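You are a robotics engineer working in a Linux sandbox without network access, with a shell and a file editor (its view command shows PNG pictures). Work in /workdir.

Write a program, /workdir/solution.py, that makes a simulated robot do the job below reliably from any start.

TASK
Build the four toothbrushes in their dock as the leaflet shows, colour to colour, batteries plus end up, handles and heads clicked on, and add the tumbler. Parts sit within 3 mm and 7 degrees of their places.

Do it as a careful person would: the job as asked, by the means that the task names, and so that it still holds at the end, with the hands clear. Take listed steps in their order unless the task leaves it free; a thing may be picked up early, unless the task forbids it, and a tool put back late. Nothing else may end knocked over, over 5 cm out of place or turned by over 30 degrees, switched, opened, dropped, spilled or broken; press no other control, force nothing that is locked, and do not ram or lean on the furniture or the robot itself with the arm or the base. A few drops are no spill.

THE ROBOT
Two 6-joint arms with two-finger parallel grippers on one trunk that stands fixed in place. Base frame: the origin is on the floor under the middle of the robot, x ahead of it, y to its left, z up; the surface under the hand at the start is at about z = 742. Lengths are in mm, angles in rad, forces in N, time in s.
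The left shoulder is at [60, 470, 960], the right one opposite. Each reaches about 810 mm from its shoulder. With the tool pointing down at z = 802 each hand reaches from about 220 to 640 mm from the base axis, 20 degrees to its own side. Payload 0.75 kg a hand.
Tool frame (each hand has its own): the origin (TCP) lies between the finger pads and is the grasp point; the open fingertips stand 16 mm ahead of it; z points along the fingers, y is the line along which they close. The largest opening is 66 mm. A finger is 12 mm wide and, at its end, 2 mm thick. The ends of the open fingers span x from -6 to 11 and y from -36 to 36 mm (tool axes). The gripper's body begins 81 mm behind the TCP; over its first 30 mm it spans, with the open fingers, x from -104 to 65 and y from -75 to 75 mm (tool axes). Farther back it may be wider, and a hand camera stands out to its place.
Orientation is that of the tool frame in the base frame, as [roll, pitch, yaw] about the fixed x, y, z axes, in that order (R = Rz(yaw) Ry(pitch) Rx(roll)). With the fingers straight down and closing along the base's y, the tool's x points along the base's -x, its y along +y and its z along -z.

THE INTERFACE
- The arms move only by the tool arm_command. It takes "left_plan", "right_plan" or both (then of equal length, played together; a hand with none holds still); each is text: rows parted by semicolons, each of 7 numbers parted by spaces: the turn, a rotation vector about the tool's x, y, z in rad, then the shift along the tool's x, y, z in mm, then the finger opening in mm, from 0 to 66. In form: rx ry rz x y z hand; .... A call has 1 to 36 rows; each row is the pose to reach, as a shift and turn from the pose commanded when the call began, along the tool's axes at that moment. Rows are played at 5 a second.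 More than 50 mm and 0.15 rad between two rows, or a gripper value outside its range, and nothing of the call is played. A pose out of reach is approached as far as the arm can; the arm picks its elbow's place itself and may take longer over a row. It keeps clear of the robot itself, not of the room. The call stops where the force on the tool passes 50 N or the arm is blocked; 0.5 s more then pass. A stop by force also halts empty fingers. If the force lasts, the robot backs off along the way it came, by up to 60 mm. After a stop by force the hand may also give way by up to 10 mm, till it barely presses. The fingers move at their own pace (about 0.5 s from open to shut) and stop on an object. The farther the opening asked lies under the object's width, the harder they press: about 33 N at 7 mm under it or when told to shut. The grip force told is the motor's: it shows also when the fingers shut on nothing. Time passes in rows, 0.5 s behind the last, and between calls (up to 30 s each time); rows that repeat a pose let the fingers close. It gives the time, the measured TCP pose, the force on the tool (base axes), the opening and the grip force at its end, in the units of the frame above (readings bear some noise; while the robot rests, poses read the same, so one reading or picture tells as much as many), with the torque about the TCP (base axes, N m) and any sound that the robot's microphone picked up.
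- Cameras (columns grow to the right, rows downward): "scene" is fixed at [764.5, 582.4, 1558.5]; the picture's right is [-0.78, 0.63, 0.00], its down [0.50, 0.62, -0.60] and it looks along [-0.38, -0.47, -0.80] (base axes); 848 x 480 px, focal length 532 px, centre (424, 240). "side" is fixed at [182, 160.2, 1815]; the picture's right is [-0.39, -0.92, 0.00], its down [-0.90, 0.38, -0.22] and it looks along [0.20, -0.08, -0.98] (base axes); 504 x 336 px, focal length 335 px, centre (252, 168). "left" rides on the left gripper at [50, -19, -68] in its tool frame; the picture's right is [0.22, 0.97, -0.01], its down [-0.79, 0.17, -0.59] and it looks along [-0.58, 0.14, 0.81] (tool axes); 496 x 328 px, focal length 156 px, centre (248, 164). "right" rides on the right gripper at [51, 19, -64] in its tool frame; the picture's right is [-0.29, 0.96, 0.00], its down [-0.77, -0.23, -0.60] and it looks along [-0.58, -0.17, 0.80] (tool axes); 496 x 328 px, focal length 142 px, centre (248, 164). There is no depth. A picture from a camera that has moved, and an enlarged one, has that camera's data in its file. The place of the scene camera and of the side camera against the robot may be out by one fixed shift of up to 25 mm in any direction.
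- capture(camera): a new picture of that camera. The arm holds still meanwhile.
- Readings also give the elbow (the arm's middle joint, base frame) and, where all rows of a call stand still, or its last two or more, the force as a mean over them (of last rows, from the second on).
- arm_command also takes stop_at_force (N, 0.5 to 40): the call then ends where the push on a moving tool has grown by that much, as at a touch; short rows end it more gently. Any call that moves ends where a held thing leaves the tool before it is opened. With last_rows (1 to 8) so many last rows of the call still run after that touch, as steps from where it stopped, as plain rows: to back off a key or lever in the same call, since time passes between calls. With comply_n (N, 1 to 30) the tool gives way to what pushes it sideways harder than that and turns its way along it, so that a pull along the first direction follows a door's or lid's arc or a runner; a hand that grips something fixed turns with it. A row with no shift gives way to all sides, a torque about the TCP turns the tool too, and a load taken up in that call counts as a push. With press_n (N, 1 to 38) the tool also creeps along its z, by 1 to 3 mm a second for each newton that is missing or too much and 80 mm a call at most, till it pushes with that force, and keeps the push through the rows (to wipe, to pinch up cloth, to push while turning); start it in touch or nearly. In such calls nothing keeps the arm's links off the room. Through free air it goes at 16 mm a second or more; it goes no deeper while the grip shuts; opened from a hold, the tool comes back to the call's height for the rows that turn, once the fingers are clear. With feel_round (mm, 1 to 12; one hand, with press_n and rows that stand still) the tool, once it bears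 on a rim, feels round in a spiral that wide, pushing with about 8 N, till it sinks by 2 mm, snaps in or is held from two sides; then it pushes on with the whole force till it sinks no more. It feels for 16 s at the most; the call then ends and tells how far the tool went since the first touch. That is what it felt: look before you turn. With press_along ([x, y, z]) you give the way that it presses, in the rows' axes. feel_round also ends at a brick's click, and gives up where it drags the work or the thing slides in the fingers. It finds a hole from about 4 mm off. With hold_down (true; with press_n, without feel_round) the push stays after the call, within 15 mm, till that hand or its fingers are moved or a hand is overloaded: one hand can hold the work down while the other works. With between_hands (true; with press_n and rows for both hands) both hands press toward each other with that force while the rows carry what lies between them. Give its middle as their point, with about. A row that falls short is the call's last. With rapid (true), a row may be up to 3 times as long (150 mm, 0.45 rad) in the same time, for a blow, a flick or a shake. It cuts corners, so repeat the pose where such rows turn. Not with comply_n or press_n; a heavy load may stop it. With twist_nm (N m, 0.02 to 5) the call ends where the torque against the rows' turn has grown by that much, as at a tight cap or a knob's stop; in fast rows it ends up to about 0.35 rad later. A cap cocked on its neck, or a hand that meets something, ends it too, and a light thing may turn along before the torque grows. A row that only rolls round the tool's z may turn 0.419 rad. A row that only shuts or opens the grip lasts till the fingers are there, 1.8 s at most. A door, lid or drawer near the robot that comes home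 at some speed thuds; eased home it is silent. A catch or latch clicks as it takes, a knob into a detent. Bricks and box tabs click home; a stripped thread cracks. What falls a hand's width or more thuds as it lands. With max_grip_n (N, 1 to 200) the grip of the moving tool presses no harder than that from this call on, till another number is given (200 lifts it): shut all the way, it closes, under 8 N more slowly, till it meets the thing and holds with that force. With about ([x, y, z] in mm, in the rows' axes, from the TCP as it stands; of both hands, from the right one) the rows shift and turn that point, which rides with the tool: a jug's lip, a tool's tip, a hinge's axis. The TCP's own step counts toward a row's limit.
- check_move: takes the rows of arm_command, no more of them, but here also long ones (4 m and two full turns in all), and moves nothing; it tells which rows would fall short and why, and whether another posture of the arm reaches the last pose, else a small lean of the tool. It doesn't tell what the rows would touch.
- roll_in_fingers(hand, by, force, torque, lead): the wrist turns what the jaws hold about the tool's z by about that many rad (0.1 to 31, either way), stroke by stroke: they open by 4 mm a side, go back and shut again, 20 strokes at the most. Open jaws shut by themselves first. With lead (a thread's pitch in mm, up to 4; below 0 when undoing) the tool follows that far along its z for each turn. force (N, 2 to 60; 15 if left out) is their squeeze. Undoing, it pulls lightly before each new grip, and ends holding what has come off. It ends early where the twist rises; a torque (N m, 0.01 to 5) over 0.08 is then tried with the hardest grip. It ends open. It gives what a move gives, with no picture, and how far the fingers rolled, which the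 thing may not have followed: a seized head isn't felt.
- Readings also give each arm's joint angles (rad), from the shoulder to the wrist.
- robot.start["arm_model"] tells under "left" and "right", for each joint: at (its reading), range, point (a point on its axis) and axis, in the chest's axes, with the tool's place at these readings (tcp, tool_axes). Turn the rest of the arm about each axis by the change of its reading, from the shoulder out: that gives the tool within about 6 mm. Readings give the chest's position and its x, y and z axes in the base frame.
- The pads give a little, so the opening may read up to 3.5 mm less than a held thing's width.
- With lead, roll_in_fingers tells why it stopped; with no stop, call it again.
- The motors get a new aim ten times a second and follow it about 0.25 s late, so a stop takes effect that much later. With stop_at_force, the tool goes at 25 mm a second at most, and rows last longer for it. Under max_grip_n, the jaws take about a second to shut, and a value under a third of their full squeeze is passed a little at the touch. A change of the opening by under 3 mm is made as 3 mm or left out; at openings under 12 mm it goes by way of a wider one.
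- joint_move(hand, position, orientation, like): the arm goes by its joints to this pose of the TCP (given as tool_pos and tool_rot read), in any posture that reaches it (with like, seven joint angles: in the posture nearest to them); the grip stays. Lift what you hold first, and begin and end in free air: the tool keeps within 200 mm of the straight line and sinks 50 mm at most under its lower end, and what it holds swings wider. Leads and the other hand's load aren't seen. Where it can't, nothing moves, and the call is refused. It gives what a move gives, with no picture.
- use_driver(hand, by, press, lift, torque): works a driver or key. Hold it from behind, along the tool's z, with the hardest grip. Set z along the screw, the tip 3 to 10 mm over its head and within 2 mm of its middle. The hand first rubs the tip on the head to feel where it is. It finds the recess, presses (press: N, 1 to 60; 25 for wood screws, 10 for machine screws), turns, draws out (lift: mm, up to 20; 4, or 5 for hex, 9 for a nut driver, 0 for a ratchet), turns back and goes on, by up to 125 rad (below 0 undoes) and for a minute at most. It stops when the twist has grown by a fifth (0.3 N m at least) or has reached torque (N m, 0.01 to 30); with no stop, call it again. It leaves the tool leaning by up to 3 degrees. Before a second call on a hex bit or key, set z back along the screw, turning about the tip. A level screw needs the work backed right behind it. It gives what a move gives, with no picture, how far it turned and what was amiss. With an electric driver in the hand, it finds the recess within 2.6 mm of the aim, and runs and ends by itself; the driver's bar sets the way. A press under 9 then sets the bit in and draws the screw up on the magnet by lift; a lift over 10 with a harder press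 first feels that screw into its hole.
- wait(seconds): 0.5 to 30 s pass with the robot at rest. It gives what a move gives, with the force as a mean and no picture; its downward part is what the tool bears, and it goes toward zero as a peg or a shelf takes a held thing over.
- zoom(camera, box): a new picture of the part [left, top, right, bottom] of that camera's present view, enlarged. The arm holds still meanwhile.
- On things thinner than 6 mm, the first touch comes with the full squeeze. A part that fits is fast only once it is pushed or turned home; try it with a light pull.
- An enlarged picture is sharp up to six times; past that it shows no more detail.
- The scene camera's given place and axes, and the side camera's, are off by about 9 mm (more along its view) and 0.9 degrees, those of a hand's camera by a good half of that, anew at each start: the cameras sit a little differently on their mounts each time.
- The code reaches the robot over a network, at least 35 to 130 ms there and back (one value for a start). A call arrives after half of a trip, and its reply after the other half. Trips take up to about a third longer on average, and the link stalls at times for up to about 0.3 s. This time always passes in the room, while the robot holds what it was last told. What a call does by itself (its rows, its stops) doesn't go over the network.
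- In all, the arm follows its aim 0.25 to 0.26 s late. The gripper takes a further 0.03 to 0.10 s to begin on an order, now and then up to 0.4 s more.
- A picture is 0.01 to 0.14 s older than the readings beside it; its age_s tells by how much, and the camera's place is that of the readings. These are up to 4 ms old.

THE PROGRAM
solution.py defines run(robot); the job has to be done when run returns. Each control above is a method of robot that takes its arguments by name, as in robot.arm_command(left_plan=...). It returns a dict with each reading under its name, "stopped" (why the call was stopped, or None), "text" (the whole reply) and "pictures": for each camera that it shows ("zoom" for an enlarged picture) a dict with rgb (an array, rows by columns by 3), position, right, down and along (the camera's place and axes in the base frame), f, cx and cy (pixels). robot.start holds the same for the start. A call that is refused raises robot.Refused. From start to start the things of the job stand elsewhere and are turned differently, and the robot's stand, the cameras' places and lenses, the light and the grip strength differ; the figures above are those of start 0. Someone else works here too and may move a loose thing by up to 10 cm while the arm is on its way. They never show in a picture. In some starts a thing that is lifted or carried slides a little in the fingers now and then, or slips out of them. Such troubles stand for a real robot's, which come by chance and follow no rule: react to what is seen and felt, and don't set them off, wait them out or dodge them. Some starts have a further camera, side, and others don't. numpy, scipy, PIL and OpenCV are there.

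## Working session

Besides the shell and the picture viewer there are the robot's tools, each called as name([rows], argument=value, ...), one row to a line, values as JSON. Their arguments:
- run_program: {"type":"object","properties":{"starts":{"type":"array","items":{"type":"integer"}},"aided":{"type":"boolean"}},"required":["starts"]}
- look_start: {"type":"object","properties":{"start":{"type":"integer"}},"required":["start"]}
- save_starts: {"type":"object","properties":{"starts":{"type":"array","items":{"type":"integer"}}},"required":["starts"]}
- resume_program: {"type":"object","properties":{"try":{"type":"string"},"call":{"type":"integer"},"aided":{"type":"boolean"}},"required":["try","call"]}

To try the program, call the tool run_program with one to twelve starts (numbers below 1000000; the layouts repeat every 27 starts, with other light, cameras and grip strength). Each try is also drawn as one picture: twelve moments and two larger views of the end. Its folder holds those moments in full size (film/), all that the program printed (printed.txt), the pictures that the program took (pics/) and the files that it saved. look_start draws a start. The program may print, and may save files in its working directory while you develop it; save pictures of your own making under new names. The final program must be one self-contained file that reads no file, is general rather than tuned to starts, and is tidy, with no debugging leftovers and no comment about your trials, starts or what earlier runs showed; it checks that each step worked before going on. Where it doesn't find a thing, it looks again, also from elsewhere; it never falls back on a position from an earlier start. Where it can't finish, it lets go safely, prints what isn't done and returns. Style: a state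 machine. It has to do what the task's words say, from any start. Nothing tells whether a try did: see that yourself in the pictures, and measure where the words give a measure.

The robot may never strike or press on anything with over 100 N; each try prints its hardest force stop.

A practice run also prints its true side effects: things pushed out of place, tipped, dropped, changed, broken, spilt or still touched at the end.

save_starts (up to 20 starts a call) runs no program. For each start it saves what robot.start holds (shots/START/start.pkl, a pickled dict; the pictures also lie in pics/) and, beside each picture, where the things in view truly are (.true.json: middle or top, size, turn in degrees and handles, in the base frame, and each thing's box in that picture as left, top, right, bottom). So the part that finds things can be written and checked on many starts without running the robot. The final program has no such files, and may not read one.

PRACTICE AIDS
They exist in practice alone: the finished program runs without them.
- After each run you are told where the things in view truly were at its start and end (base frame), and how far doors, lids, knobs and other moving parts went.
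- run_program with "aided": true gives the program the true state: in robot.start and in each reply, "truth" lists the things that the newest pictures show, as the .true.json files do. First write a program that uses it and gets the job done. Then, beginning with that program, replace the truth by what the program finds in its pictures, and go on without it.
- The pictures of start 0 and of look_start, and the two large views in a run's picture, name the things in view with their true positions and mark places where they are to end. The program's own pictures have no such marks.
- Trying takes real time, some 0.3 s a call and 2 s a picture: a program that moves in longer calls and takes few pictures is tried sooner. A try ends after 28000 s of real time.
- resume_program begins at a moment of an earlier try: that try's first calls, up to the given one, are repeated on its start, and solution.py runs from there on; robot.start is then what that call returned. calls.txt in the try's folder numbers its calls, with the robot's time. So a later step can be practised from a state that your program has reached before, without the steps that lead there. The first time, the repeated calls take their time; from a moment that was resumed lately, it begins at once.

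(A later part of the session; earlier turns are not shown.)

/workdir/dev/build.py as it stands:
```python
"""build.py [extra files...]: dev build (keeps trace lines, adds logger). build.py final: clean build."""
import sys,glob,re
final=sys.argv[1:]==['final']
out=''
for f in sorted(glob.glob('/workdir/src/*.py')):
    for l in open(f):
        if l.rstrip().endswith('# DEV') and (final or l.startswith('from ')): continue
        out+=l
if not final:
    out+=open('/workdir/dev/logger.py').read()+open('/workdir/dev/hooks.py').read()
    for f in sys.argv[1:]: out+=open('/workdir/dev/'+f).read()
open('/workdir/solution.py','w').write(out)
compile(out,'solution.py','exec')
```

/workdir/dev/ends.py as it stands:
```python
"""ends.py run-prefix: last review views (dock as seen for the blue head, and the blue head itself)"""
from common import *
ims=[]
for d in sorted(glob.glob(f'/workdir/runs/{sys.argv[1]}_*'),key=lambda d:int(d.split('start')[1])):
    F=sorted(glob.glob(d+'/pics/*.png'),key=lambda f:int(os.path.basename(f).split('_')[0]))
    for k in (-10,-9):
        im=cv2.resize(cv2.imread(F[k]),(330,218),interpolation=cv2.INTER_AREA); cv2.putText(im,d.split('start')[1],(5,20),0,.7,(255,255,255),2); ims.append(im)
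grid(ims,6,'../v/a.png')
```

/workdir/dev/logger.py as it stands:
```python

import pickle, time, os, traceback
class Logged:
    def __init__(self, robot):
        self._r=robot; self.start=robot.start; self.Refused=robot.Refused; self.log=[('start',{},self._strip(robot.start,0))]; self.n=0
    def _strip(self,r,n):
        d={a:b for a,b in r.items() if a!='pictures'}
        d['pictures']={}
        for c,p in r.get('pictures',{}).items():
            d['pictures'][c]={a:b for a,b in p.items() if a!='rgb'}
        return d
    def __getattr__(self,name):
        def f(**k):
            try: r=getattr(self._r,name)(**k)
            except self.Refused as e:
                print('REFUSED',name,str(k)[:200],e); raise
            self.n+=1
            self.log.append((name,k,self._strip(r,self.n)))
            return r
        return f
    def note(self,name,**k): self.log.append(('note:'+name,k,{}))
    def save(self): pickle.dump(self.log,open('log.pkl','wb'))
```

View /workdir/v/a.png

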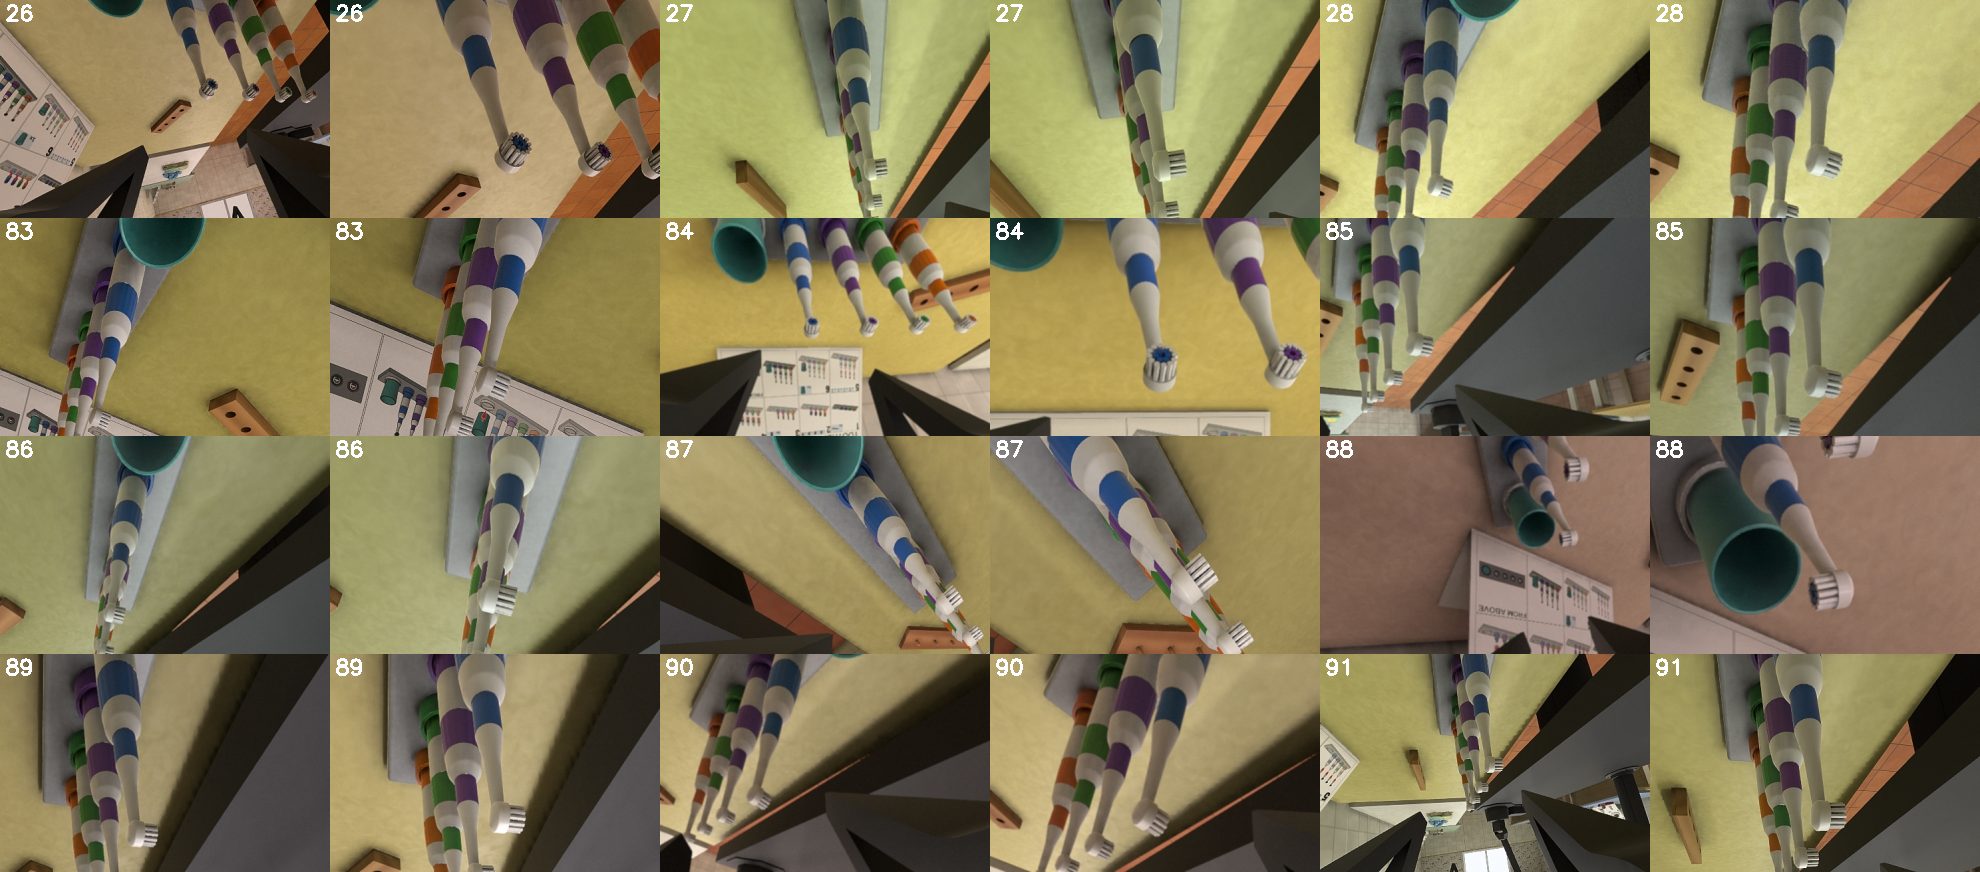

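View /workdir/v/b.png

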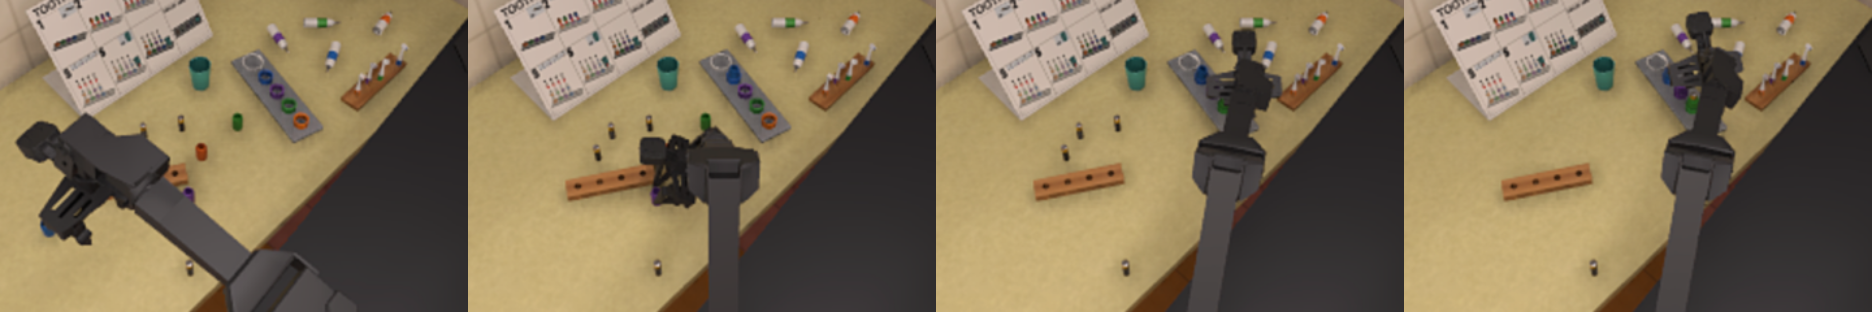

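run_program(starts=[92,93,94,41,42,43,44,45,46,47,48,49])

```text
start 92: the program ran to its end; ended at 1072 s after 748 calls; force stops 0; side effects: none; picture: runs/034_start92/film.png
truly, at the start (base frame, mm): toothbrush dock middle [328.0, -20.0, 758.0], turned 82.0 degrees; orange battery barrel middle [330.0, 256.0, 764.0], turned 172.0 degrees; battery middle [495.0, 55.0, 767.0], turned 132.0 degrees; green battery barrel middle [355.0, 175.0, 764.0], turned -36.0 degrees; battery middle [522.0, 174.0, 767.0], turned -93.0 degrees; purple battery barrel middle [389.0, 482.0, 764.0], turned -66.0 degrees; battery middle [246.0, 355.0, 767.0], turned 173.0 degrees; blue battery barrel middle [501.0, 474.0, 764.0], turned 116.0 degrees; battery middle [294.0, 303.0, 767.0], turned 174.0 degrees; rinsing tumbler middle [547.0, -73.0, 780.0], turned -136.0 degrees; orange motor handle middle [585.0, -428.0, 753.0], turned -151.0 degrees; orange brush head middle [283.0, -396.0, 790.0], turned -90.0 degrees; green motor handle middle [515.0, -254.0, 753.0], turned -29.0 degrees; green brush head middle [282.0, -306.0, 790.0], turned -90.0 degrees; purple motor handle middle [451.0, -407.0, 753.0], turned 171.0 degrees; purple brush head middle [282.0, -351.0, 790.0], turned -90.0 degrees
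truly, at the end (base frame, mm): toothbrush dock middle [328.0, -20.0, 758.0], turned 82.0 degrees; orange battery barrel middle [310.0, -135.0, 781.0], turned 22.0 degrees; battery middle [335.0, 28.0, 793.0], turned 168.0 degrees; green battery barrel middle [318.0, -81.0, 781.0], turned -14.0 degrees; battery middle [326.0, -26.0, 793.0], turned -135.0 degrees; purple battery barrel middle [326.0, -26.0, 781.0], turned 121.0 degrees; battery middle [317.0, -81.0, 793.0], turned 12.0 degrees; blue battery barrel middle [334.0, 28.0, 781.0], turned 119.0 degrees; battery middle [310.0, -135.0, 793.0], turned 49.0 degrees; rinsing tumbler middle [344.0, 92.0, 797.0], turned 148.0 degrees; orange motor handle middle [310.0, -135.0, 847.0], turned -36.0 degrees; orange brush head middle [312.0, -136.0, 917.0], turned 82.0 degrees; green motor handle middle [318.0, -81.0, 847.0], turned -34.0 degrees; green brush head middle [320.0, -81.0, 917.0], turned 81.0 degrees; purple motor handle middle [326.0, -26.0, 847.0], turned -50.0 degrees; purple brush head middle [328.0, -27.0, 917.0], turned 82.0 degrees
Setback: the right arm stopped: stopped in row 5 (right hand): the held thing left the tool; the commanded pose is now the measured one
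All four toothbrushes and the tumbler are in the dock.

start 93: the program ran to its end; ended at 1212 s after 818 calls; force stops 0; side effects: none; picture: runs/034_start93/film.png
truly, at the start (base frame, mm): toothbrush dock middle [395.0, -15.0, 758.0], turned -77.0 degrees; orange battery barrel middle [513.0, 225.0, 764.0], turned -179.0 degrees; battery middle [245.0, 63.0, 767.0], turned -174.0 degrees; green battery barrel middle [233.0, 108.0, 764.0], turned 74.0 degrees; battery middle [289.0, -35.0, 767.0], turned -123.0 degrees; purple battery barrel middle [457.0, 378.0, 764.0], turned 24.0 degrees; battery middle [278.0, 429.0, 767.0], turned -4.0 degrees; blue battery barrel middle [251.0, 376.0, 764.0], turned -58.0 degrees; battery middle [508.0, 342.0, 767.0], turned -162.0 degrees; rinsing tumbler middle [551.0, -22.0, 780.0], turned 104.0 degrees; orange motor handle middle [455.0, 99.0, 753.0], turned 19.0 degrees; orange brush head middle [310.0, -327.0, 791.0], turned -91.0 degrees; green motor handle middle [534.0, -167.0, 753.0], turned -130.0 degrees; green brush head middle [311.0, -226.0, 791.0], turned -91.0 degrees; purple motor handle middle [700.0, -328.0, 753.0], turned -140.0 degrees; purple brush head middle [310.0, -276.0, 791.0], turned -91.0 degrees
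truly, at the end (base frame, mm): toothbrush dock middle [395.0, -15.0, 758.0], turned -77.0 degrees; orange battery barrel middle [368.0, 100.0, 781.0], turned 166.0 degrees; battery middle [394.0, -9.0, 793.0], turned 143.0 degrees; green battery barrel middle [380.0, 45.0, 781.0], turned 108.0 degrees; battery middle [407.0, -64.0, 793.0], turned -129.0 degrees; purple battery barrel middle [394.0, -9.0, 781.0], turned 84.0 degrees; battery middle [368.0, 100.0, 793.0], turned 179.0 degrees; blue battery barrel middle [407.0, -64.0, 781.0], turned 19.0 degrees; battery middle [381.0, 45.0, 793.0], turned -149.0 degrees; rinsing tumbler middle [421.0, -127.0, 798.0], turned 133.0 degrees; orange motor handle middle [368.0, 100.0, 848.0], turned 62.0 degrees; orange brush head middle [366.0, 100.0, 919.0], turned -76.0 degrees; green motor handle middle [380.0, 45.0, 848.0], turned -161.0 degrees; green brush head middle [378.0, 45.0, 919.0], turned -75.0 degrees; purple motor handle middle [394.0, -9.0, 848.0], turned 157.0 degrees; purple brush head middle [392.0, -10.0, 919.0], turned -79.0 degrees
All four toothbrushes and the tumbler are in the dock.

start 94: the program ran to its end; ended at 1227 s after 834 calls; force stops 0; side effects: none; picture: runs/034_start94/film.png
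truly, at the start (base frame, mm): toothbrush dock middle [460.0, 63.0, 755.0], turned -83.0 degrees; orange battery barrel middle [338.0, 291.0, 760.0], turned -152.0 degrees; battery middle [379.0, 264.0, 763.0], turned 2.0 degrees; green battery barrel middle [544.0, 548.0, 760.0], turned 117.0 degrees; battery middle [380.0, 424.0, 763.0], turned 67.0 degrees; purple battery barrel middle [420.0, 512.0, 760.0], turned 145.0 degrees; battery middle [555.0, 201.0, 763.0], turned 170.0 degrees; blue battery barrel middle [657.0, 434.0, 760.0], turned 6.0 degrees; battery middle [304.0, 405.0, 763.0], turned 86.0 degrees; rinsing tumbler middle [607.0, 150.0, 776.0], turned -114.0 degrees; orange motor handle middle [641.0, -13.0, 749.0], turned -15.0 degrees; orange brush head middle [415.0, -216.0, 787.0], turned -104.0 degrees; green motor handle middle [598.0, -232.0, 749.0], turned 39.0 degrees; green brush head middle [454.0, -190.0, 787.0], turned -112.0 degrees; purple motor handle middle [548.0, -432.0, 749.0], turned -103.0 degrees; purple brush head middle [386.0, -303.0, 787.0], turned -109.0 degrees
truly, at the end (base frame, mm): toothbrush dock middle [459.0, 64.0, 755.0], turned -84.0 degrees; orange battery barrel middle [446.0, 176.0, 776.0], turned -156.0 degrees; battery middle [465.0, 16.0, 787.0], turned 62.0 degrees; green battery barrel middle [453.0, 123.0, 776.0], turned 35.0 degrees; battery middle [445.0, 176.0, 788.0], turned 40.0 degrees; purple battery barrel middle [458.0, 70.0, 776.0], turned 17.0 degrees; battery middle [458.0, 70.0, 787.0], turned 137.0 degrees; blue battery barrel middle [464.0, 17.0, 776.0], turned -57.0 degrees; battery middle [452.0, 123.0, 787.0], turned 169.0 degrees; rinsing tumbler middle [472.0, -45.0, 792.0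], turned -34.0 degrees; orange motor handle middle [641.0, -13.0, 749.0], turned -15.0 degrees; orange brush head middle [415.0, -216.0, 787.0], turned -104.0 degrees; green motor handle middle [453.0, 123.0, 840.0], turned -140.0 degrees; green brush head middle [451.0, 123.0, 907.0], turned -84.0 degrees; purple motor handle middle [458.0, 70.0, 840.0], turned -163.0 degrees; purple brush head middle [456.0, 70.0, 908.0], turned -84.0 degrees
Setback: no hand can bring the orange handle to its place
Setback: no hand can bring the orange handle to its place
Setback: no hand can bring the orange handle to its place
Setback: no hand can bring the orange handle to its place
Setback: no hand can bring the orange handle to its place
Setback: no hand can bring the orange handle to its place
Setback: no hand can bring the orange handle to its place
Not done: orange handle, orange head

start 41: the program ran to its end; ended at 1138 s after 747 calls; force stops 0; side effects: none; picture: runs/034_start41/film.png
truly, at the start (base frame, mm): toothbrush dock middle [348.0, 173.0, 754.0], turned -79.0 degrees; orange battery barrel middle [184.0, 615.0, 759.0], turned -153.0 degrees; battery middle [388.0, 659.0, 762.0], turned -108.0 degrees; green battery barrel middle [571.0, 230.0, 759.0], turned -96.0 degrees; battery middle [282.0, 126.0, 762.0], turned -177.0 degrees; purple battery barrel middle [318.0, 560.0, 759.0], turned -32.0 degrees; battery middle [234.0, 199.0, 762.0], turned -139.0 degrees; blue battery barrel middle [492.0, 191.0, 759.0], turned -61.0 degrees; battery middle [369.0, 364.0, 762.0], turned 178.0 degrees; rinsing tumbler middle [444.0, 244.0, 775.0], turned -77.0 degrees; orange motor handle middle [489.0, -27.0, 748.0], turned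 -100.0 degrees; orange brush head middle [267.0, -100.0, 785.0], turned -66.0 degrees; green motor handle middle [454.0, -252.0, 748.0], turned 164.0 degrees; green brush head middle [263.0, -70.0, 785.0], turned -61.0 degrees; purple motor handle middle [385.0, -57.0, 748.0], turned -3.0 degrees; purple brush head middle [249.0, 8.0, 785.0], turned -40.0 degrees
truly, at the end (base frame, mm): toothbrush dock middle [348.0, 173.0, 754.0], turned -79.0 degrees; orange battery barrel middle [326.0, 284.0, 776.0], turned -133.0 degrees; green battery barrel middle [337.0, 232.0, 776.0], turned 162.0 degrees; battery middle [358.0, 125.0, 787.0], turned -122.0 degrees; purple battery barrel middle [347.0, 179.0, 776.0], turned 101.0 degrees; battery middle [348.0, 179.0, 787.0], turned -59.0 degrees; blue battery barrel middle [358.0, 125.0, 776.0], turned 130.0 degrees; battery middle [338.0, 232.0, 787.0], turned 165.0 degrees; rinsing tumbler middle [370.0, 64.0, 792.0], turned 67.0 degrees; orange motor handle middle [326.0, 284.0, 840.0], turned 51.0 degrees; orange brush head middle [325.0, 284.0, 909.0], turned -79.0 degrees; green motor handle middle [337.0, 232.0, 840.0], turned 168.0 degrees; green brush head middle [335.0, 231.0, 909.0], turned -79.0 degrees; purple motor handle middle [347.0, 179.0, 840.0], turned -165.0 degrees; purple brush head middle [345.0, 178.0, 909.0], turned -79.0 degrees; blue motor handle middle [358.0, 126.0, 840.0], turned -142.0 degrees
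All four toothbrushes and the tumbler are in the dock.

start 42: the program ran to its end; ended at 1250 s after 833 calls; force stops 0; side effects: none; picture: runs/034_start42/film.png
truly, at the start (base frame, mm): toothbrush dock middle [404.0, 73.0, 763.0], turned -108.0 degrees; orange battery barrel middle [642.0, 462.0, 768.0], turned -2.0 degrees; battery middle [660.0, 414.0, 771.0], turned -120.0 degrees; green battery barrel middle [626.0, 250.0, 768.0], turned 59.0 degrees; battery middle [396.0, 547.0, 771.0], turned -154.0 degrees; purple battery barrel middle [395.0, 343.0, 768.0], turned -75.0 degrees; battery middle [261.0, 154.0, 771.0], turned 93.0 degrees; blue battery barrel middle [670.0, 316.0, 768.0], turned -35.0 degrees; battery middle [550.0, 97.0, 771.0], turned 27.0 degrees; rinsing tumbler middle [562.0, 13.0, 784.0], turned 148.0 degrees; orange motor handle middle [676.0, -262.0, 757.0], turned -89.0 degrees; orange brush head middle [314.0, -290.0, 794.0], turned -84.0 degrees; green motor handle middle [398.0, -446.0, 757.0], turned -168.0 degrees; green brush head middle [304.0, -189.0, 794.0], turned -84.0 degrees; purple motor handle middle [430.0, -316.0, 757.0], turned 50.0 degrees; purple brush head middle [309.0, -240.0, 794.0], turned -84.0 degrees
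truly, at the end (base frame, mm): toothbrush dock middle [404.0, 74.0, 763.0], turned -108.0 degrees; orange battery barrel middle [439.0, 180.0, 784.0], turned -90.0 degrees; battery middle [389.0, 28.0, 796.0], turned -179.0 degrees; green battery barrel middle [422.0, 129.0, 784.0], turned 17.0 degrees; battery middle [439.0, 180.0, 796.0], turned -152.0 degrees; purple battery barrel middle [405.0, 79.0, 784.0], turned -170.0 degrees; blue battery barrel middle [389.0, 28.0, 784.0], turned -112.0 degrees; rinsing tumbler middle [370.0, -31.0, 800.0], turned -134.0 degrees; orange motor handle middle [439.0, 180.0, 848.0], turned 45.0 degrees; green motor handle middle [422.0, 129.0, 848.0], turned -148.0 degrees; green brush head middle [421.0, 130.0, 916.0], turned -109.0 degrees; purple motor handle middle [405.0, 79.0, 848.0], turned -97.0 degrees; purple brush head middle [403.0, 80.0, 916.0], turned -108.0 degrees; blue motor handle middle [389.0, 28.0, 848.0], turned -61.0 degrees; blue brush head middle [387.0, 29.0, 916.0], turned -109.0 degrees; battery block middle [556.0, 371.0, 756.0], turned -98.0 degrees
Setback: the orange barrel is not seen where it was
All four toothbrushes and the tumbler are in the dock.

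start 43: the program ran to its end; ended at 1263 s after 822 calls; force stops 0; side effects: none; picture: runs/034_start43/film.png
truly, at the start (base frame, mm): toothbrush dock middle [436.0, 35.0, 756.0], turned -93.0 degrees; orange battery barrel middle [356.0, 54.0, 761.0], turned 164.0 degrees; battery middle [562.0, 149.0, 764.0], turned 4.0 degrees; green battery barrel middle [630.0, 88.0, 761.0], turned -113.0 degrees; battery middle [556.0, 407.0, 764.0], turned -41.0 degrees; purple battery barrel middle [603.0, 25.0, 761.0], turned 76.0 degrees; battery middle [354.0, 240.0, 764.0], turned 175.0 degrees; blue battery barrel middle [623.0, 179.0, 761.0], turned 173.0 degrees; battery middle [467.0, 399.0, 764.0], turned -6.0 degrees; rinsing tumbler middle [528.0, -105.0, 776.0], turned -13.0 degrees; orange motor handle middle [544.0, -284.0, 751.0], turned -27.0 degrees; orange brush head middle [241.0, -381.0, 786.0], turned -109.0 degrees; green motor handle middle [375.0, -174.0, 751.0], turned -129.0 degrees; green brush head middle [253.0, -258.0, 786.0], turned -87.0 degrees; purple motor handle middle [556.0, 17.0, 751.0], turned -13.0 degrees; purple brush head middle [259.0, -303.0, 786.0], turned -125.0 degrees
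truly, at the end (base frame, mm): toothbrush dock middle [436.0, 36.0, 756.0], turned -93.0 degrees; orange battery barrel middle [442.0, 142.0, 777.0], turned 141.0 degrees; battery middle [436.0, 42.0, 787.0], turned -13.0 degrees; green battery barrel middle [439.0, 93.0, 777.0], turned 134.0 degrees; battery middle [442.0, 142.0, 787.0], turned -79.0 degrees; purple battery barrel middle [436.0, 42.0, 777.0], turned -3.0 degrees; battery middle [440.0, 92.0, 787.0], turned 155.0 degrees; blue battery barrel middle [433.0, -8.0, 777.0], turned 151.0 degrees; battery middle [433.0, -8.0, 787.0], turned 14.0 degrees; rinsing tumbler middle [430.0, -67.0, 792.0], turned -4.0 degrees; orange motor handle middle [442.0, 142.0, 837.0], turned 91.0 degrees; orange brush head middle [441.0, 142.0, 901.0], turned -95.0 degrees; green motor handle middle [439.0, 93.0, 837.0], turned -157.0 degrees; green brush head middle [437.0, 93.0, 901.0], turned -93.0 degrees; purple motor handle middle [436.0, 42.0, 837.0], turned -136.0 degrees; purple brush head middle [434.0, 42.0, 901.0], turned -94.0 degrees
All four toothbrushes and the tumbler are in the dock.

start 44: the program ran to its end; ended at 1490 s after 926 calls; force stops 0; side effects: none; picture: runs/034_start44/film.png
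truly, at the start (base frame, mm): toothbrush dock middle [353.0, -70.0, 750.0], turned 98.0 degrees; orange battery barrel middle [482.0, 56.0, 756.0], turned 22.0 degrees; battery middle [529.0, 120.0, 759.0], turned -62.0 degrees; green battery barrel middle [543.0, 228.0, 756.0], turned -173.0 degrees; battery middle [331.0, 313.0, 759.0], turned 9.0 degrees; purple battery barrel middle [308.0, 142.0, 756.0], turned -71.0 degrees; battery middle [532.0, -151.0, 759.0], turned 115.0 degrees; blue battery barrel middle [324.0, 362.0, 756.0], turned 65.0 degrees; battery middle [463.0, -60.0, 759.0], turned -68.0 degrees; rinsing tumbler middle [536.0, 329.0, 772.0], turned -140.0 degrees; orange motor handle middle [547.0, 9.0, 745.0], turned -156.0 degrees; orange brush head middle [230.0, -482.0, 782.0], turned -94.0 degrees; green motor handle middle [536.0, -357.0, 745.0], turned 164.0 degrees; green brush head middle [236.0, -390.0, 782.0], turned -94.0 degrees; purple motor handle middle [476.0, -211.0, 745.0], turned -163.0 degrees; purple brush head middle [233.0, -436.0, 782.0], turned -94.0 degrees
truly, at the end (base frame, mm): toothbrush dock middle [353.0, -70.0, 750.0], turned 98.0 degrees; orange battery barrel middle [369.0, -188.0, 773.0], turned 127.0 degrees; battery middle [355.0, -76.0, 785.0], turned -118.0 degrees; green battery barrel middle [361.0, -132.0, 773.0], turned 95.0 degrees; battery middle [369.0, -188.0, 785.0], turned -126.0 degrees; purple battery barrel middle [354.0, -76.0, 773.0], turned 9.0 degrees; battery middle [361.0, -131.0, 785.0], turned 139.0 degrees; blue battery barrel middle [347.0, -20.0, 773.0], turned -94.0 degrees; battery middle [347.0, -20.0, 785.0], turned -36.0 degrees; rinsing tumbler middle [338.0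, 44.0, 790.0], turned -108.0 degrees; orange motor handle middle [369.0, -188.0, 840.0], turned -51.0 degrees; orange brush head middle [371.0, -188.0, 912.0], turned 98.0 degrees; green motor handle middle [361.0, -132.0, 840.0], turned -35.0 degrees; green brush head middle [363.0, -132.0, 912.0], turned 98.0 degrees; purple motor handle middle [354.0, -76.0, 840.0], turned -34.0 degrees; purple brush head middle [356.0, -76.0, 911.0], turned 96.0 degrees
Setback: the right arm stopped: stopped in row 6 (right hand): the held thing left the tool; the commanded pose is now the measured one
Setback: the right arm stopped: stopped in row 4 (right hand): the held thing left the tool; the commanded pose is now the measured one
Setback: the purple head is no longer where it was
Setback: the right arm stopped: stopped in row 6 (right hand): the held thing left the tool; the commanded pose is now the measured one
Setback: the right arm stopped: stopped in row 3 (right hand): the held thing left the tool; the commanded pose is now the measured one
Setback: the right arm stopped: out of reach
Setback: the green head is no longer where it was
Setback: the right arm stopped: stopped in row 3 (right hand): the held thing left the tool; the commanded pose is now the measured one
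Setback: the right arm stopped: stopped in row 3 (right hand): the held thing left the tool; the commanded pose is now the measured one
Setback: the right arm stopped: stopped in row 3 (right hand): the held thing left the tool; the commanded pose is now the measured one
All four toothbrushes and the tumbler are in the dock.

start 45: the program ran to its end; ended at 1404 s after 980 calls; force stops 0; side effects: none; picture: runs/034_start45/film.png
truly, at the start (base frame, mm): toothbrush dock middle [400.0, -54.0, 749.0], turned -103.0 degrees; orange battery barrel middle [510.0, 3.0, 754.0], turned 151.0 degrees; battery middle [620.0, 151.0, 757.0], turned -91.0 degrees; green battery barrel middle [612.0, 392.0, 754.0], turned -131.0 degrees; battery middle [497.0, 268.0, 757.0], turned 13.0 degrees; purple battery barrel middle [662.0, 193.0, 754.0], turned -82.0 degrees; battery middle [347.0, 358.0, 757.0], turned -173.0 degrees; blue battery barrel middle [474.0, 393.0, 754.0], turned -146.0 degrees; battery middle [495.0, -57.0, 757.0], turned -6.0 degrees; rinsing tumbler middle [484.0, -117.0, 769.0], turned 51.0 degrees; orange motor handle middle [428.0, -529.0, 745.0], turned -23.0 degrees; orange brush head middle [294.0, -410.0, 779.0], turned -139.0 degrees; green motor handle middle [444.0, -403.0, 745.0], turned -160.0 degrees; green brush head middle [328.0, -377.0, 779.0], turned -129.0 degrees; purple motor handle middle [572.0, 56.0, 745.0], turned 174.0 degrees; purple brush head middle [314.0, -339.0, 779.0], turned -88.0 degrees
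truly, at the end (base frame, mm): toothbrush dock middle [400.0, -54.0, 749.0], turned -103.0 degrees; orange battery barrel middle [423.0, 46.0, 769.0], turned 120.0 degrees; battery middle [402.0, -49.0, 779.0], turned -131.0 degrees; green battery barrel middle [412.0, -1.0, 769.0], turned 125.0 degrees; battery middle [412.0, -1.0, 779.0], turned -10.0 degrees; purple battery barrel middle [401.0, -49.0, 769.0], turned -121.0 degrees; battery middle [423.0, 46.0, 779.0], turned 60.0 degrees; blue battery barrel middle [391.0, -96.0, 769.0], turned 85.0 degrees; battery middle [391.0, -96.0, 779.0], turned -34.0 degrees; rinsing tumbler middle [378.0, -152.0, 784.0], turned 78.0 degrees; orange motor handle middle [423.0, 46.0, 827.0], turned -180.0 degrees; orange brush head middle [421.0, 47.0, 889.0], turned -102.0 degrees; green motor handle middle [412.0, -1.0, 827.0], turned 180.0 degrees; green brush head middle [410.0, -1.0, 889.0], turned -103.0 degrees; purple motor handle middle [401.0, -49.0, 827.0], turned 140.0 degrees; purple brush head middle [399.0, -48.0, 889.0], turned -103.0 degrees
Setback: the orange head has come off
All four toothbrushes and the tumbler are in the dock.

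start 46: the program ran to its end; ended at 1043 s after 699 calls; force stops 0; side effects: none; picture: runs/034_start46/film.png
truly, at the start (base frame, mm): toothbrush dock middle [399.0, -65.0, 764.0], turned -88.0 degrees; orange battery barrel middle [309.0, -162.0, 768.0], turned 75.0 degrees; battery middle [317.0, 218.0, 771.0], turned 29.0 degrees; green battery barrel middle [402.0, 350.0, 768.0], turned 20.0 degrees; battery middle [514.0, 54.0, 771.0], turned -39.0 degrees; purple battery barrel middle [238.0, 253.0, 768.0], turned -147.0 degrees; battery middle [525.0, 169.0, 771.0], turned 117.0 degrees; blue battery barrel middle [349.0, 317.0, 768.0], turned -138.0 degrees; battery middle [369.0, 404.0, 771.0], turned 100.0 degrees; rinsing tumbler middle [485.0, -17.0, 783.0], turned 163.0 degrees; orange motor handle middle [387.0, -402.0, 759.0], turned -13.0 degrees; orange brush head middle [247.0, -395.0, 794.0], turned -97.0 degrees; green motor handle middle [696.0, -357.0, 759.0], turned -120.0 degrees; green brush head middle [262.0, -442.0, 794.0], turned -49.0 degrees; purple motor handle middle [407.0, -523.0, 759.0], turned 142.0 degrees; purple brush head middle [235.0, -337.0, 794.0], turned -86.0 degrees
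truly, at the end (base frame, mm): toothbrush dock middle [399.0, -65.0, 764.0], turned -88.0 degrees; orange battery barrel middle [395.0, 38.0, 783.0], turned 59.0 degrees; battery middle [398.0, -10.0, 794.0], turned -50.0 degrees; green battery barrel middle [397.0, -10.0, 783.0], turned -102.0 degrees; purple battery barrel middle [399.0, -59.0, 783.0], turned -47.0 degrees; battery middle [401.0, -109.0, 794.0], turned 24.0 degrees; blue battery barrel middle [401.0, -108.0, 783.0], turned 112.0 degrees; battery middle [395.0, 39.0, 794.0], turned 86.0 degrees; rinsing tumbler middle [403.0, -165.0, 798.0], turned 173.0 degrees; orange motor handle middle [395.0, 38.0, 842.0], turned -167.0 degrees; orange brush head middle [394.0, 39.0, 904.0], turned -87.0 degrees; green motor handle middle [397.0, -10.0, 842.0], turned -180.0 degrees; green brush head middle [395.0, -10.0, 904.0], turned -87.0 degrees; purple motor handle middle [399.0, -59.0, 842.0], turned 164.0 degrees; purple brush head middle [397.0, -59.0, 904.0], turned -89.0 degrees; blue motor handle middle [401.0, -108.0, 842.0], turned -39.0 degrees
All four toothbrushes and the tumbler are in the dock.

start 47: the program ran to its end; ended at 1010 s after 730 calls; force stops 0; side effects: none; picture: runs/034_start47/film.png
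truly, at the start (base frame, mm): toothbrush dock middle [311.0, 51.0, 751.0], turned 85.0 degrees; orange battery barrel middle [250.0, 305.0, 756.0], turned 0.0 degrees; battery middle [536.0, 61.0, 760.0], turned -99.0 degrees; green battery barrel middle [459.0, 70.0, 756.0], turned -15.0 degrees; battery middle [495.0, 182.0, 760.0], turned -94.0 degrees; purple battery barrel middle [266.0, 511.0, 756.0], turned 33.0 degrees; battery middle [447.0, 163.0, 760.0], turned -113.0 degrees; blue battery barrel middle [553.0, 258.0, 756.0], turned -165.0 degrees; battery middle [323.0, 287.0, 760.0], turned -95.0 degrees; rinsing tumbler middle [586.0, -38.0, 773.0], turned 101.0 degrees; orange motor handle middle [432.0, -292.0, 745.0], turned 15.0 degrees; orange brush head middle [353.0, -247.0, 782.0], turned -120.0 degrees; green motor handle middle [514.0, -327.0, 745.0], turned 50.0 degrees; green brush head middle [349.0, -180.0, 782.0], turned -103.0 degrees; purple motor handle middle [446.0, -15.0, 745.0], turned 84.0 degrees; purple brush head middle [328.0, -295.0, 782.0], turned -95.0 degrees
truly, at the end (base frame, mm): toothbrush dock middle [311.0, 51.0, 751.0], turned 85.0 degrees; orange battery barrel middle [301.0, -65.0, 773.0], turned 94.0 degrees; battery middle [316.0, 100.0, 785.0], turned -139.0 degrees; green battery barrel middle [305.0, -10.0, 773.0], turned -37.0 degrees; battery middle [311.0, 45.0, 785.0], turned -158.0 degrees; purple battery barrel middle [311.0, 45.0, 773.0], turned 168.0 degrees; blue battery barrel middle [316.0, 100.0, 773.0], turned 163.0 degrees; battery middle [300.0, -66.0, 785.0], turned 154.0 degrees; rinsing tumbler middle [321.0, 163.0, 790.0], turned 22.0 degrees; orange motor handle middle [301.0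, -65.0, 838.0], turned -18.0 degrees; orange brush head middle [303.0, -65.0, 908.0], turned 86.0 degrees; green motor handle middle [305.0, -10.0, 838.0], turned -54.0 degrees; green brush head middle [307.0, -10.0, 908.0], turned 84.0 degrees; purple motor handle middle [311.0, 45.0, 838.0], turned -46.0 degrees; purple brush head middle [313.0, 45.0, 908.0], turned 84.0 degrees; blue motor handle middle [316.0, 100.0, 838.0], turned -47.0 degrees
All four toothbrushes and the tumbler are in the dock.

start 48: the program ran to its end; ended at 1158 s after 778 calls; force stops 0; side effects: none; picture: runs/034_start48/film.png
truly, at the start (base frame, mm): toothbrush dock middle [429.0, 54.0, 756.0], turned -101.0 degrees; orange battery barrel middle [621.0, 351.0, 761.0], turned 35.0 degrees; battery middle [281.0, 464.0, 765.0], turned 176.0 degrees; green battery barrel middle [588.0, 448.0, 761.0], turned -42.0 degrees; battery middle [527.0, 578.0, 765.0], turned 86.0 degrees; purple battery barrel middle [453.0, 371.0, 761.0], turned -23.0 degrees; battery middle [414.0, 512.0, 765.0], turned -111.0 degrees; blue battery barrel middle [510.0, 221.0, 761.0], turned 3.0 degrees; battery middle [601.0, 85.0, 765.0], turned 105.0 degrees; rinsing tumbler middle [360.0, 353.0, 777.0], turned -85.0 degrees; orange motor handle middle [532.0, -220.0, 751.0], turned -154.0 degrees; orange brush head middle [217.0, -169.0, 788.0], turned -75.0 degrees; green motor handle middle [327.0, -430.0, 751.0], turned 68.0 degrees; green brush head middle [249.0, -248.0, 788.0], turned -79.0 degrees; purple motor handle middle [481.0, -379.0, 751.0], turned -74.0 degrees; purple brush head middle [256.0, -296.0, 788.0], turned -89.0 degrees
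truly, at the end (base frame, mm): toothbrush dock middle [429.0, 54.0, 756.0], turned -101.0 degrees; orange battery barrel middle [450.0, 162.0, 777.0], turned -6.0 degrees; green battery barrel middle [440.0, 111.0, 777.0], turned -101.0 degrees; battery middle [420.0, 9.0, 789.0], turned 31.0 degrees; purple battery barrel middle [431.0, 60.0, 777.0], turned 61.0 degrees; blue battery barrel middle [421.0, 9.0, 777.0], turned 46.0 degrees; rinsing tumbler middle [408.0, -51.0, 793.0], turned -170.0 degrees; orange motor handle middle [450.0, 162.0, 839.0], turned -139.0 degrees; orange brush head middle [449.0, 163.0, 905.0], turned -102.0 degrees; green motor handle middle [440.0, 111.0, 839.0], turned 75.0 degrees; green brush head middle [439.0, 112.0, 905.0], turned -102.0 degrees; purple motor handle middle [431.0, 60.0, 839.0], turned -90.0 degrees; purple brush head middle [429.0, 61.0, 905.0], turned -101.0 degrees; blue motor handle middle [421.0, 9.0, 839.0], turned -82.0 degrees; blue brush head middle [419.0, 10.0, 905.0], turned -100.0 degrees; battery block middle [523.0, 389.0, 749.0], turned -73.0 degrees
All four toothbrushes and the tumbler are in the dock.

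start 49: the program ran to its end; ended at 1255 s after 862 calls; force stops 0; side effects: none; picture: runs/034_start49/film.png
truly, at the start (base frame, mm): toothbrush dock middle [438.0, 24.0, 754.0], turned -20.0 degrees; orange battery barrel middle [569.0, 186.0, 759.0], turned -177.0 degrees; battery middle [376.0, 200.0, 761.0], turned -49.0 degrees; green battery barrel middle [567.0, 399.0, 759.0], turned 106.0 degrees; battery middle [322.0, 329.0, 761.0], turned -148.0 degrees; purple battery barrel middle [292.0, 161.0, 759.0], turned -51.0 degrees; battery middle [279.0, 316.0, 761.0], turned 71.0 degrees; blue battery barrel middle [272.0, 414.0, 759.0], turned -148.0 degrees; battery middle [412.0, -132.0, 761.0], turned 2.0 degrees; rinsing tumbler middle [493.0, 126.0, 773.0], turned 136.0 degrees; orange motor handle middle [483.0, -496.0, 749.0], turned 132.0 degrees; orange brush head middle [302.0, -283.0, 783.0], turned -91.0 degrees; green motor handle middle [415.0, -312.0, 749.0], turned 100.0 degrees; green brush head middle [320.0, -236.0, 783.0], turned -123.0 degrees; purple motor handle middle [654.0, -346.0, 749.0], turned -110.0 degrees; purple brush head middle [319.0, -135.0, 783.0], turned -90.0 degrees
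truly, at the end (base frame, mm): toothbrush dock middle [436.0, 27.0, 754.0], turned -20.0 degrees; orange battery barrel middle [340.0, 62.0, 773.0], turned 160.0 degrees; green battery barrel middle [386.0, 45.0, 773.0], turned 58.0 degrees; purple battery barrel middle [431.0, 29.0, 773.0], turned -116.0 degrees; blue battery barrel middle [477.0, 12.0, 773.0], turned -69.0 degrees; battery middle [478.0, 12.0, 784.0], turned -27.0 degrees; rinsing tumbler middle [530.0, -6.0, 788.0], turned 54.0 degrees; orange motor handle middle [340.0, 62.0, 831.0], turned -158.0 degrees; orange brush head middle [340.0, 60.0, 892.0], turned -20.0 degrees; green motor handle middle [386.0, 45.0, 831.0], turned -144.0 degrees; green brush head middle [385.0, 44.0, 892.0], turned -22.0 degrees; purple motor handle middle [431.0, 29.0, 831.0], turned 177.0 degrees; purple brush head middle [430.0, 27.0, 893.0], turned -20.0 degrees; blue motor handle middle [477.0, 12.0, 831.0], turned -85.0 degrees; blue brush head middle [476.0, 10.0, 892.0], turned -21.0 degrees; battery block middle [467.0, 361.0, 747.0], turned -91.0 degrees
Setback: the green barrel is no longer where it was
Setback: the green barrel is not seen where it was
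Setback: the right arm stopped: stopped in row 7 (right hand): the held thing left the tool; the commanded pose is now the measured one
All four toothbrushes and the tumbler are in the dock.
```

```bash
cd /workdir
python dev/build.py && cd dev && python ends.py 034
```

```text
(no output)
```

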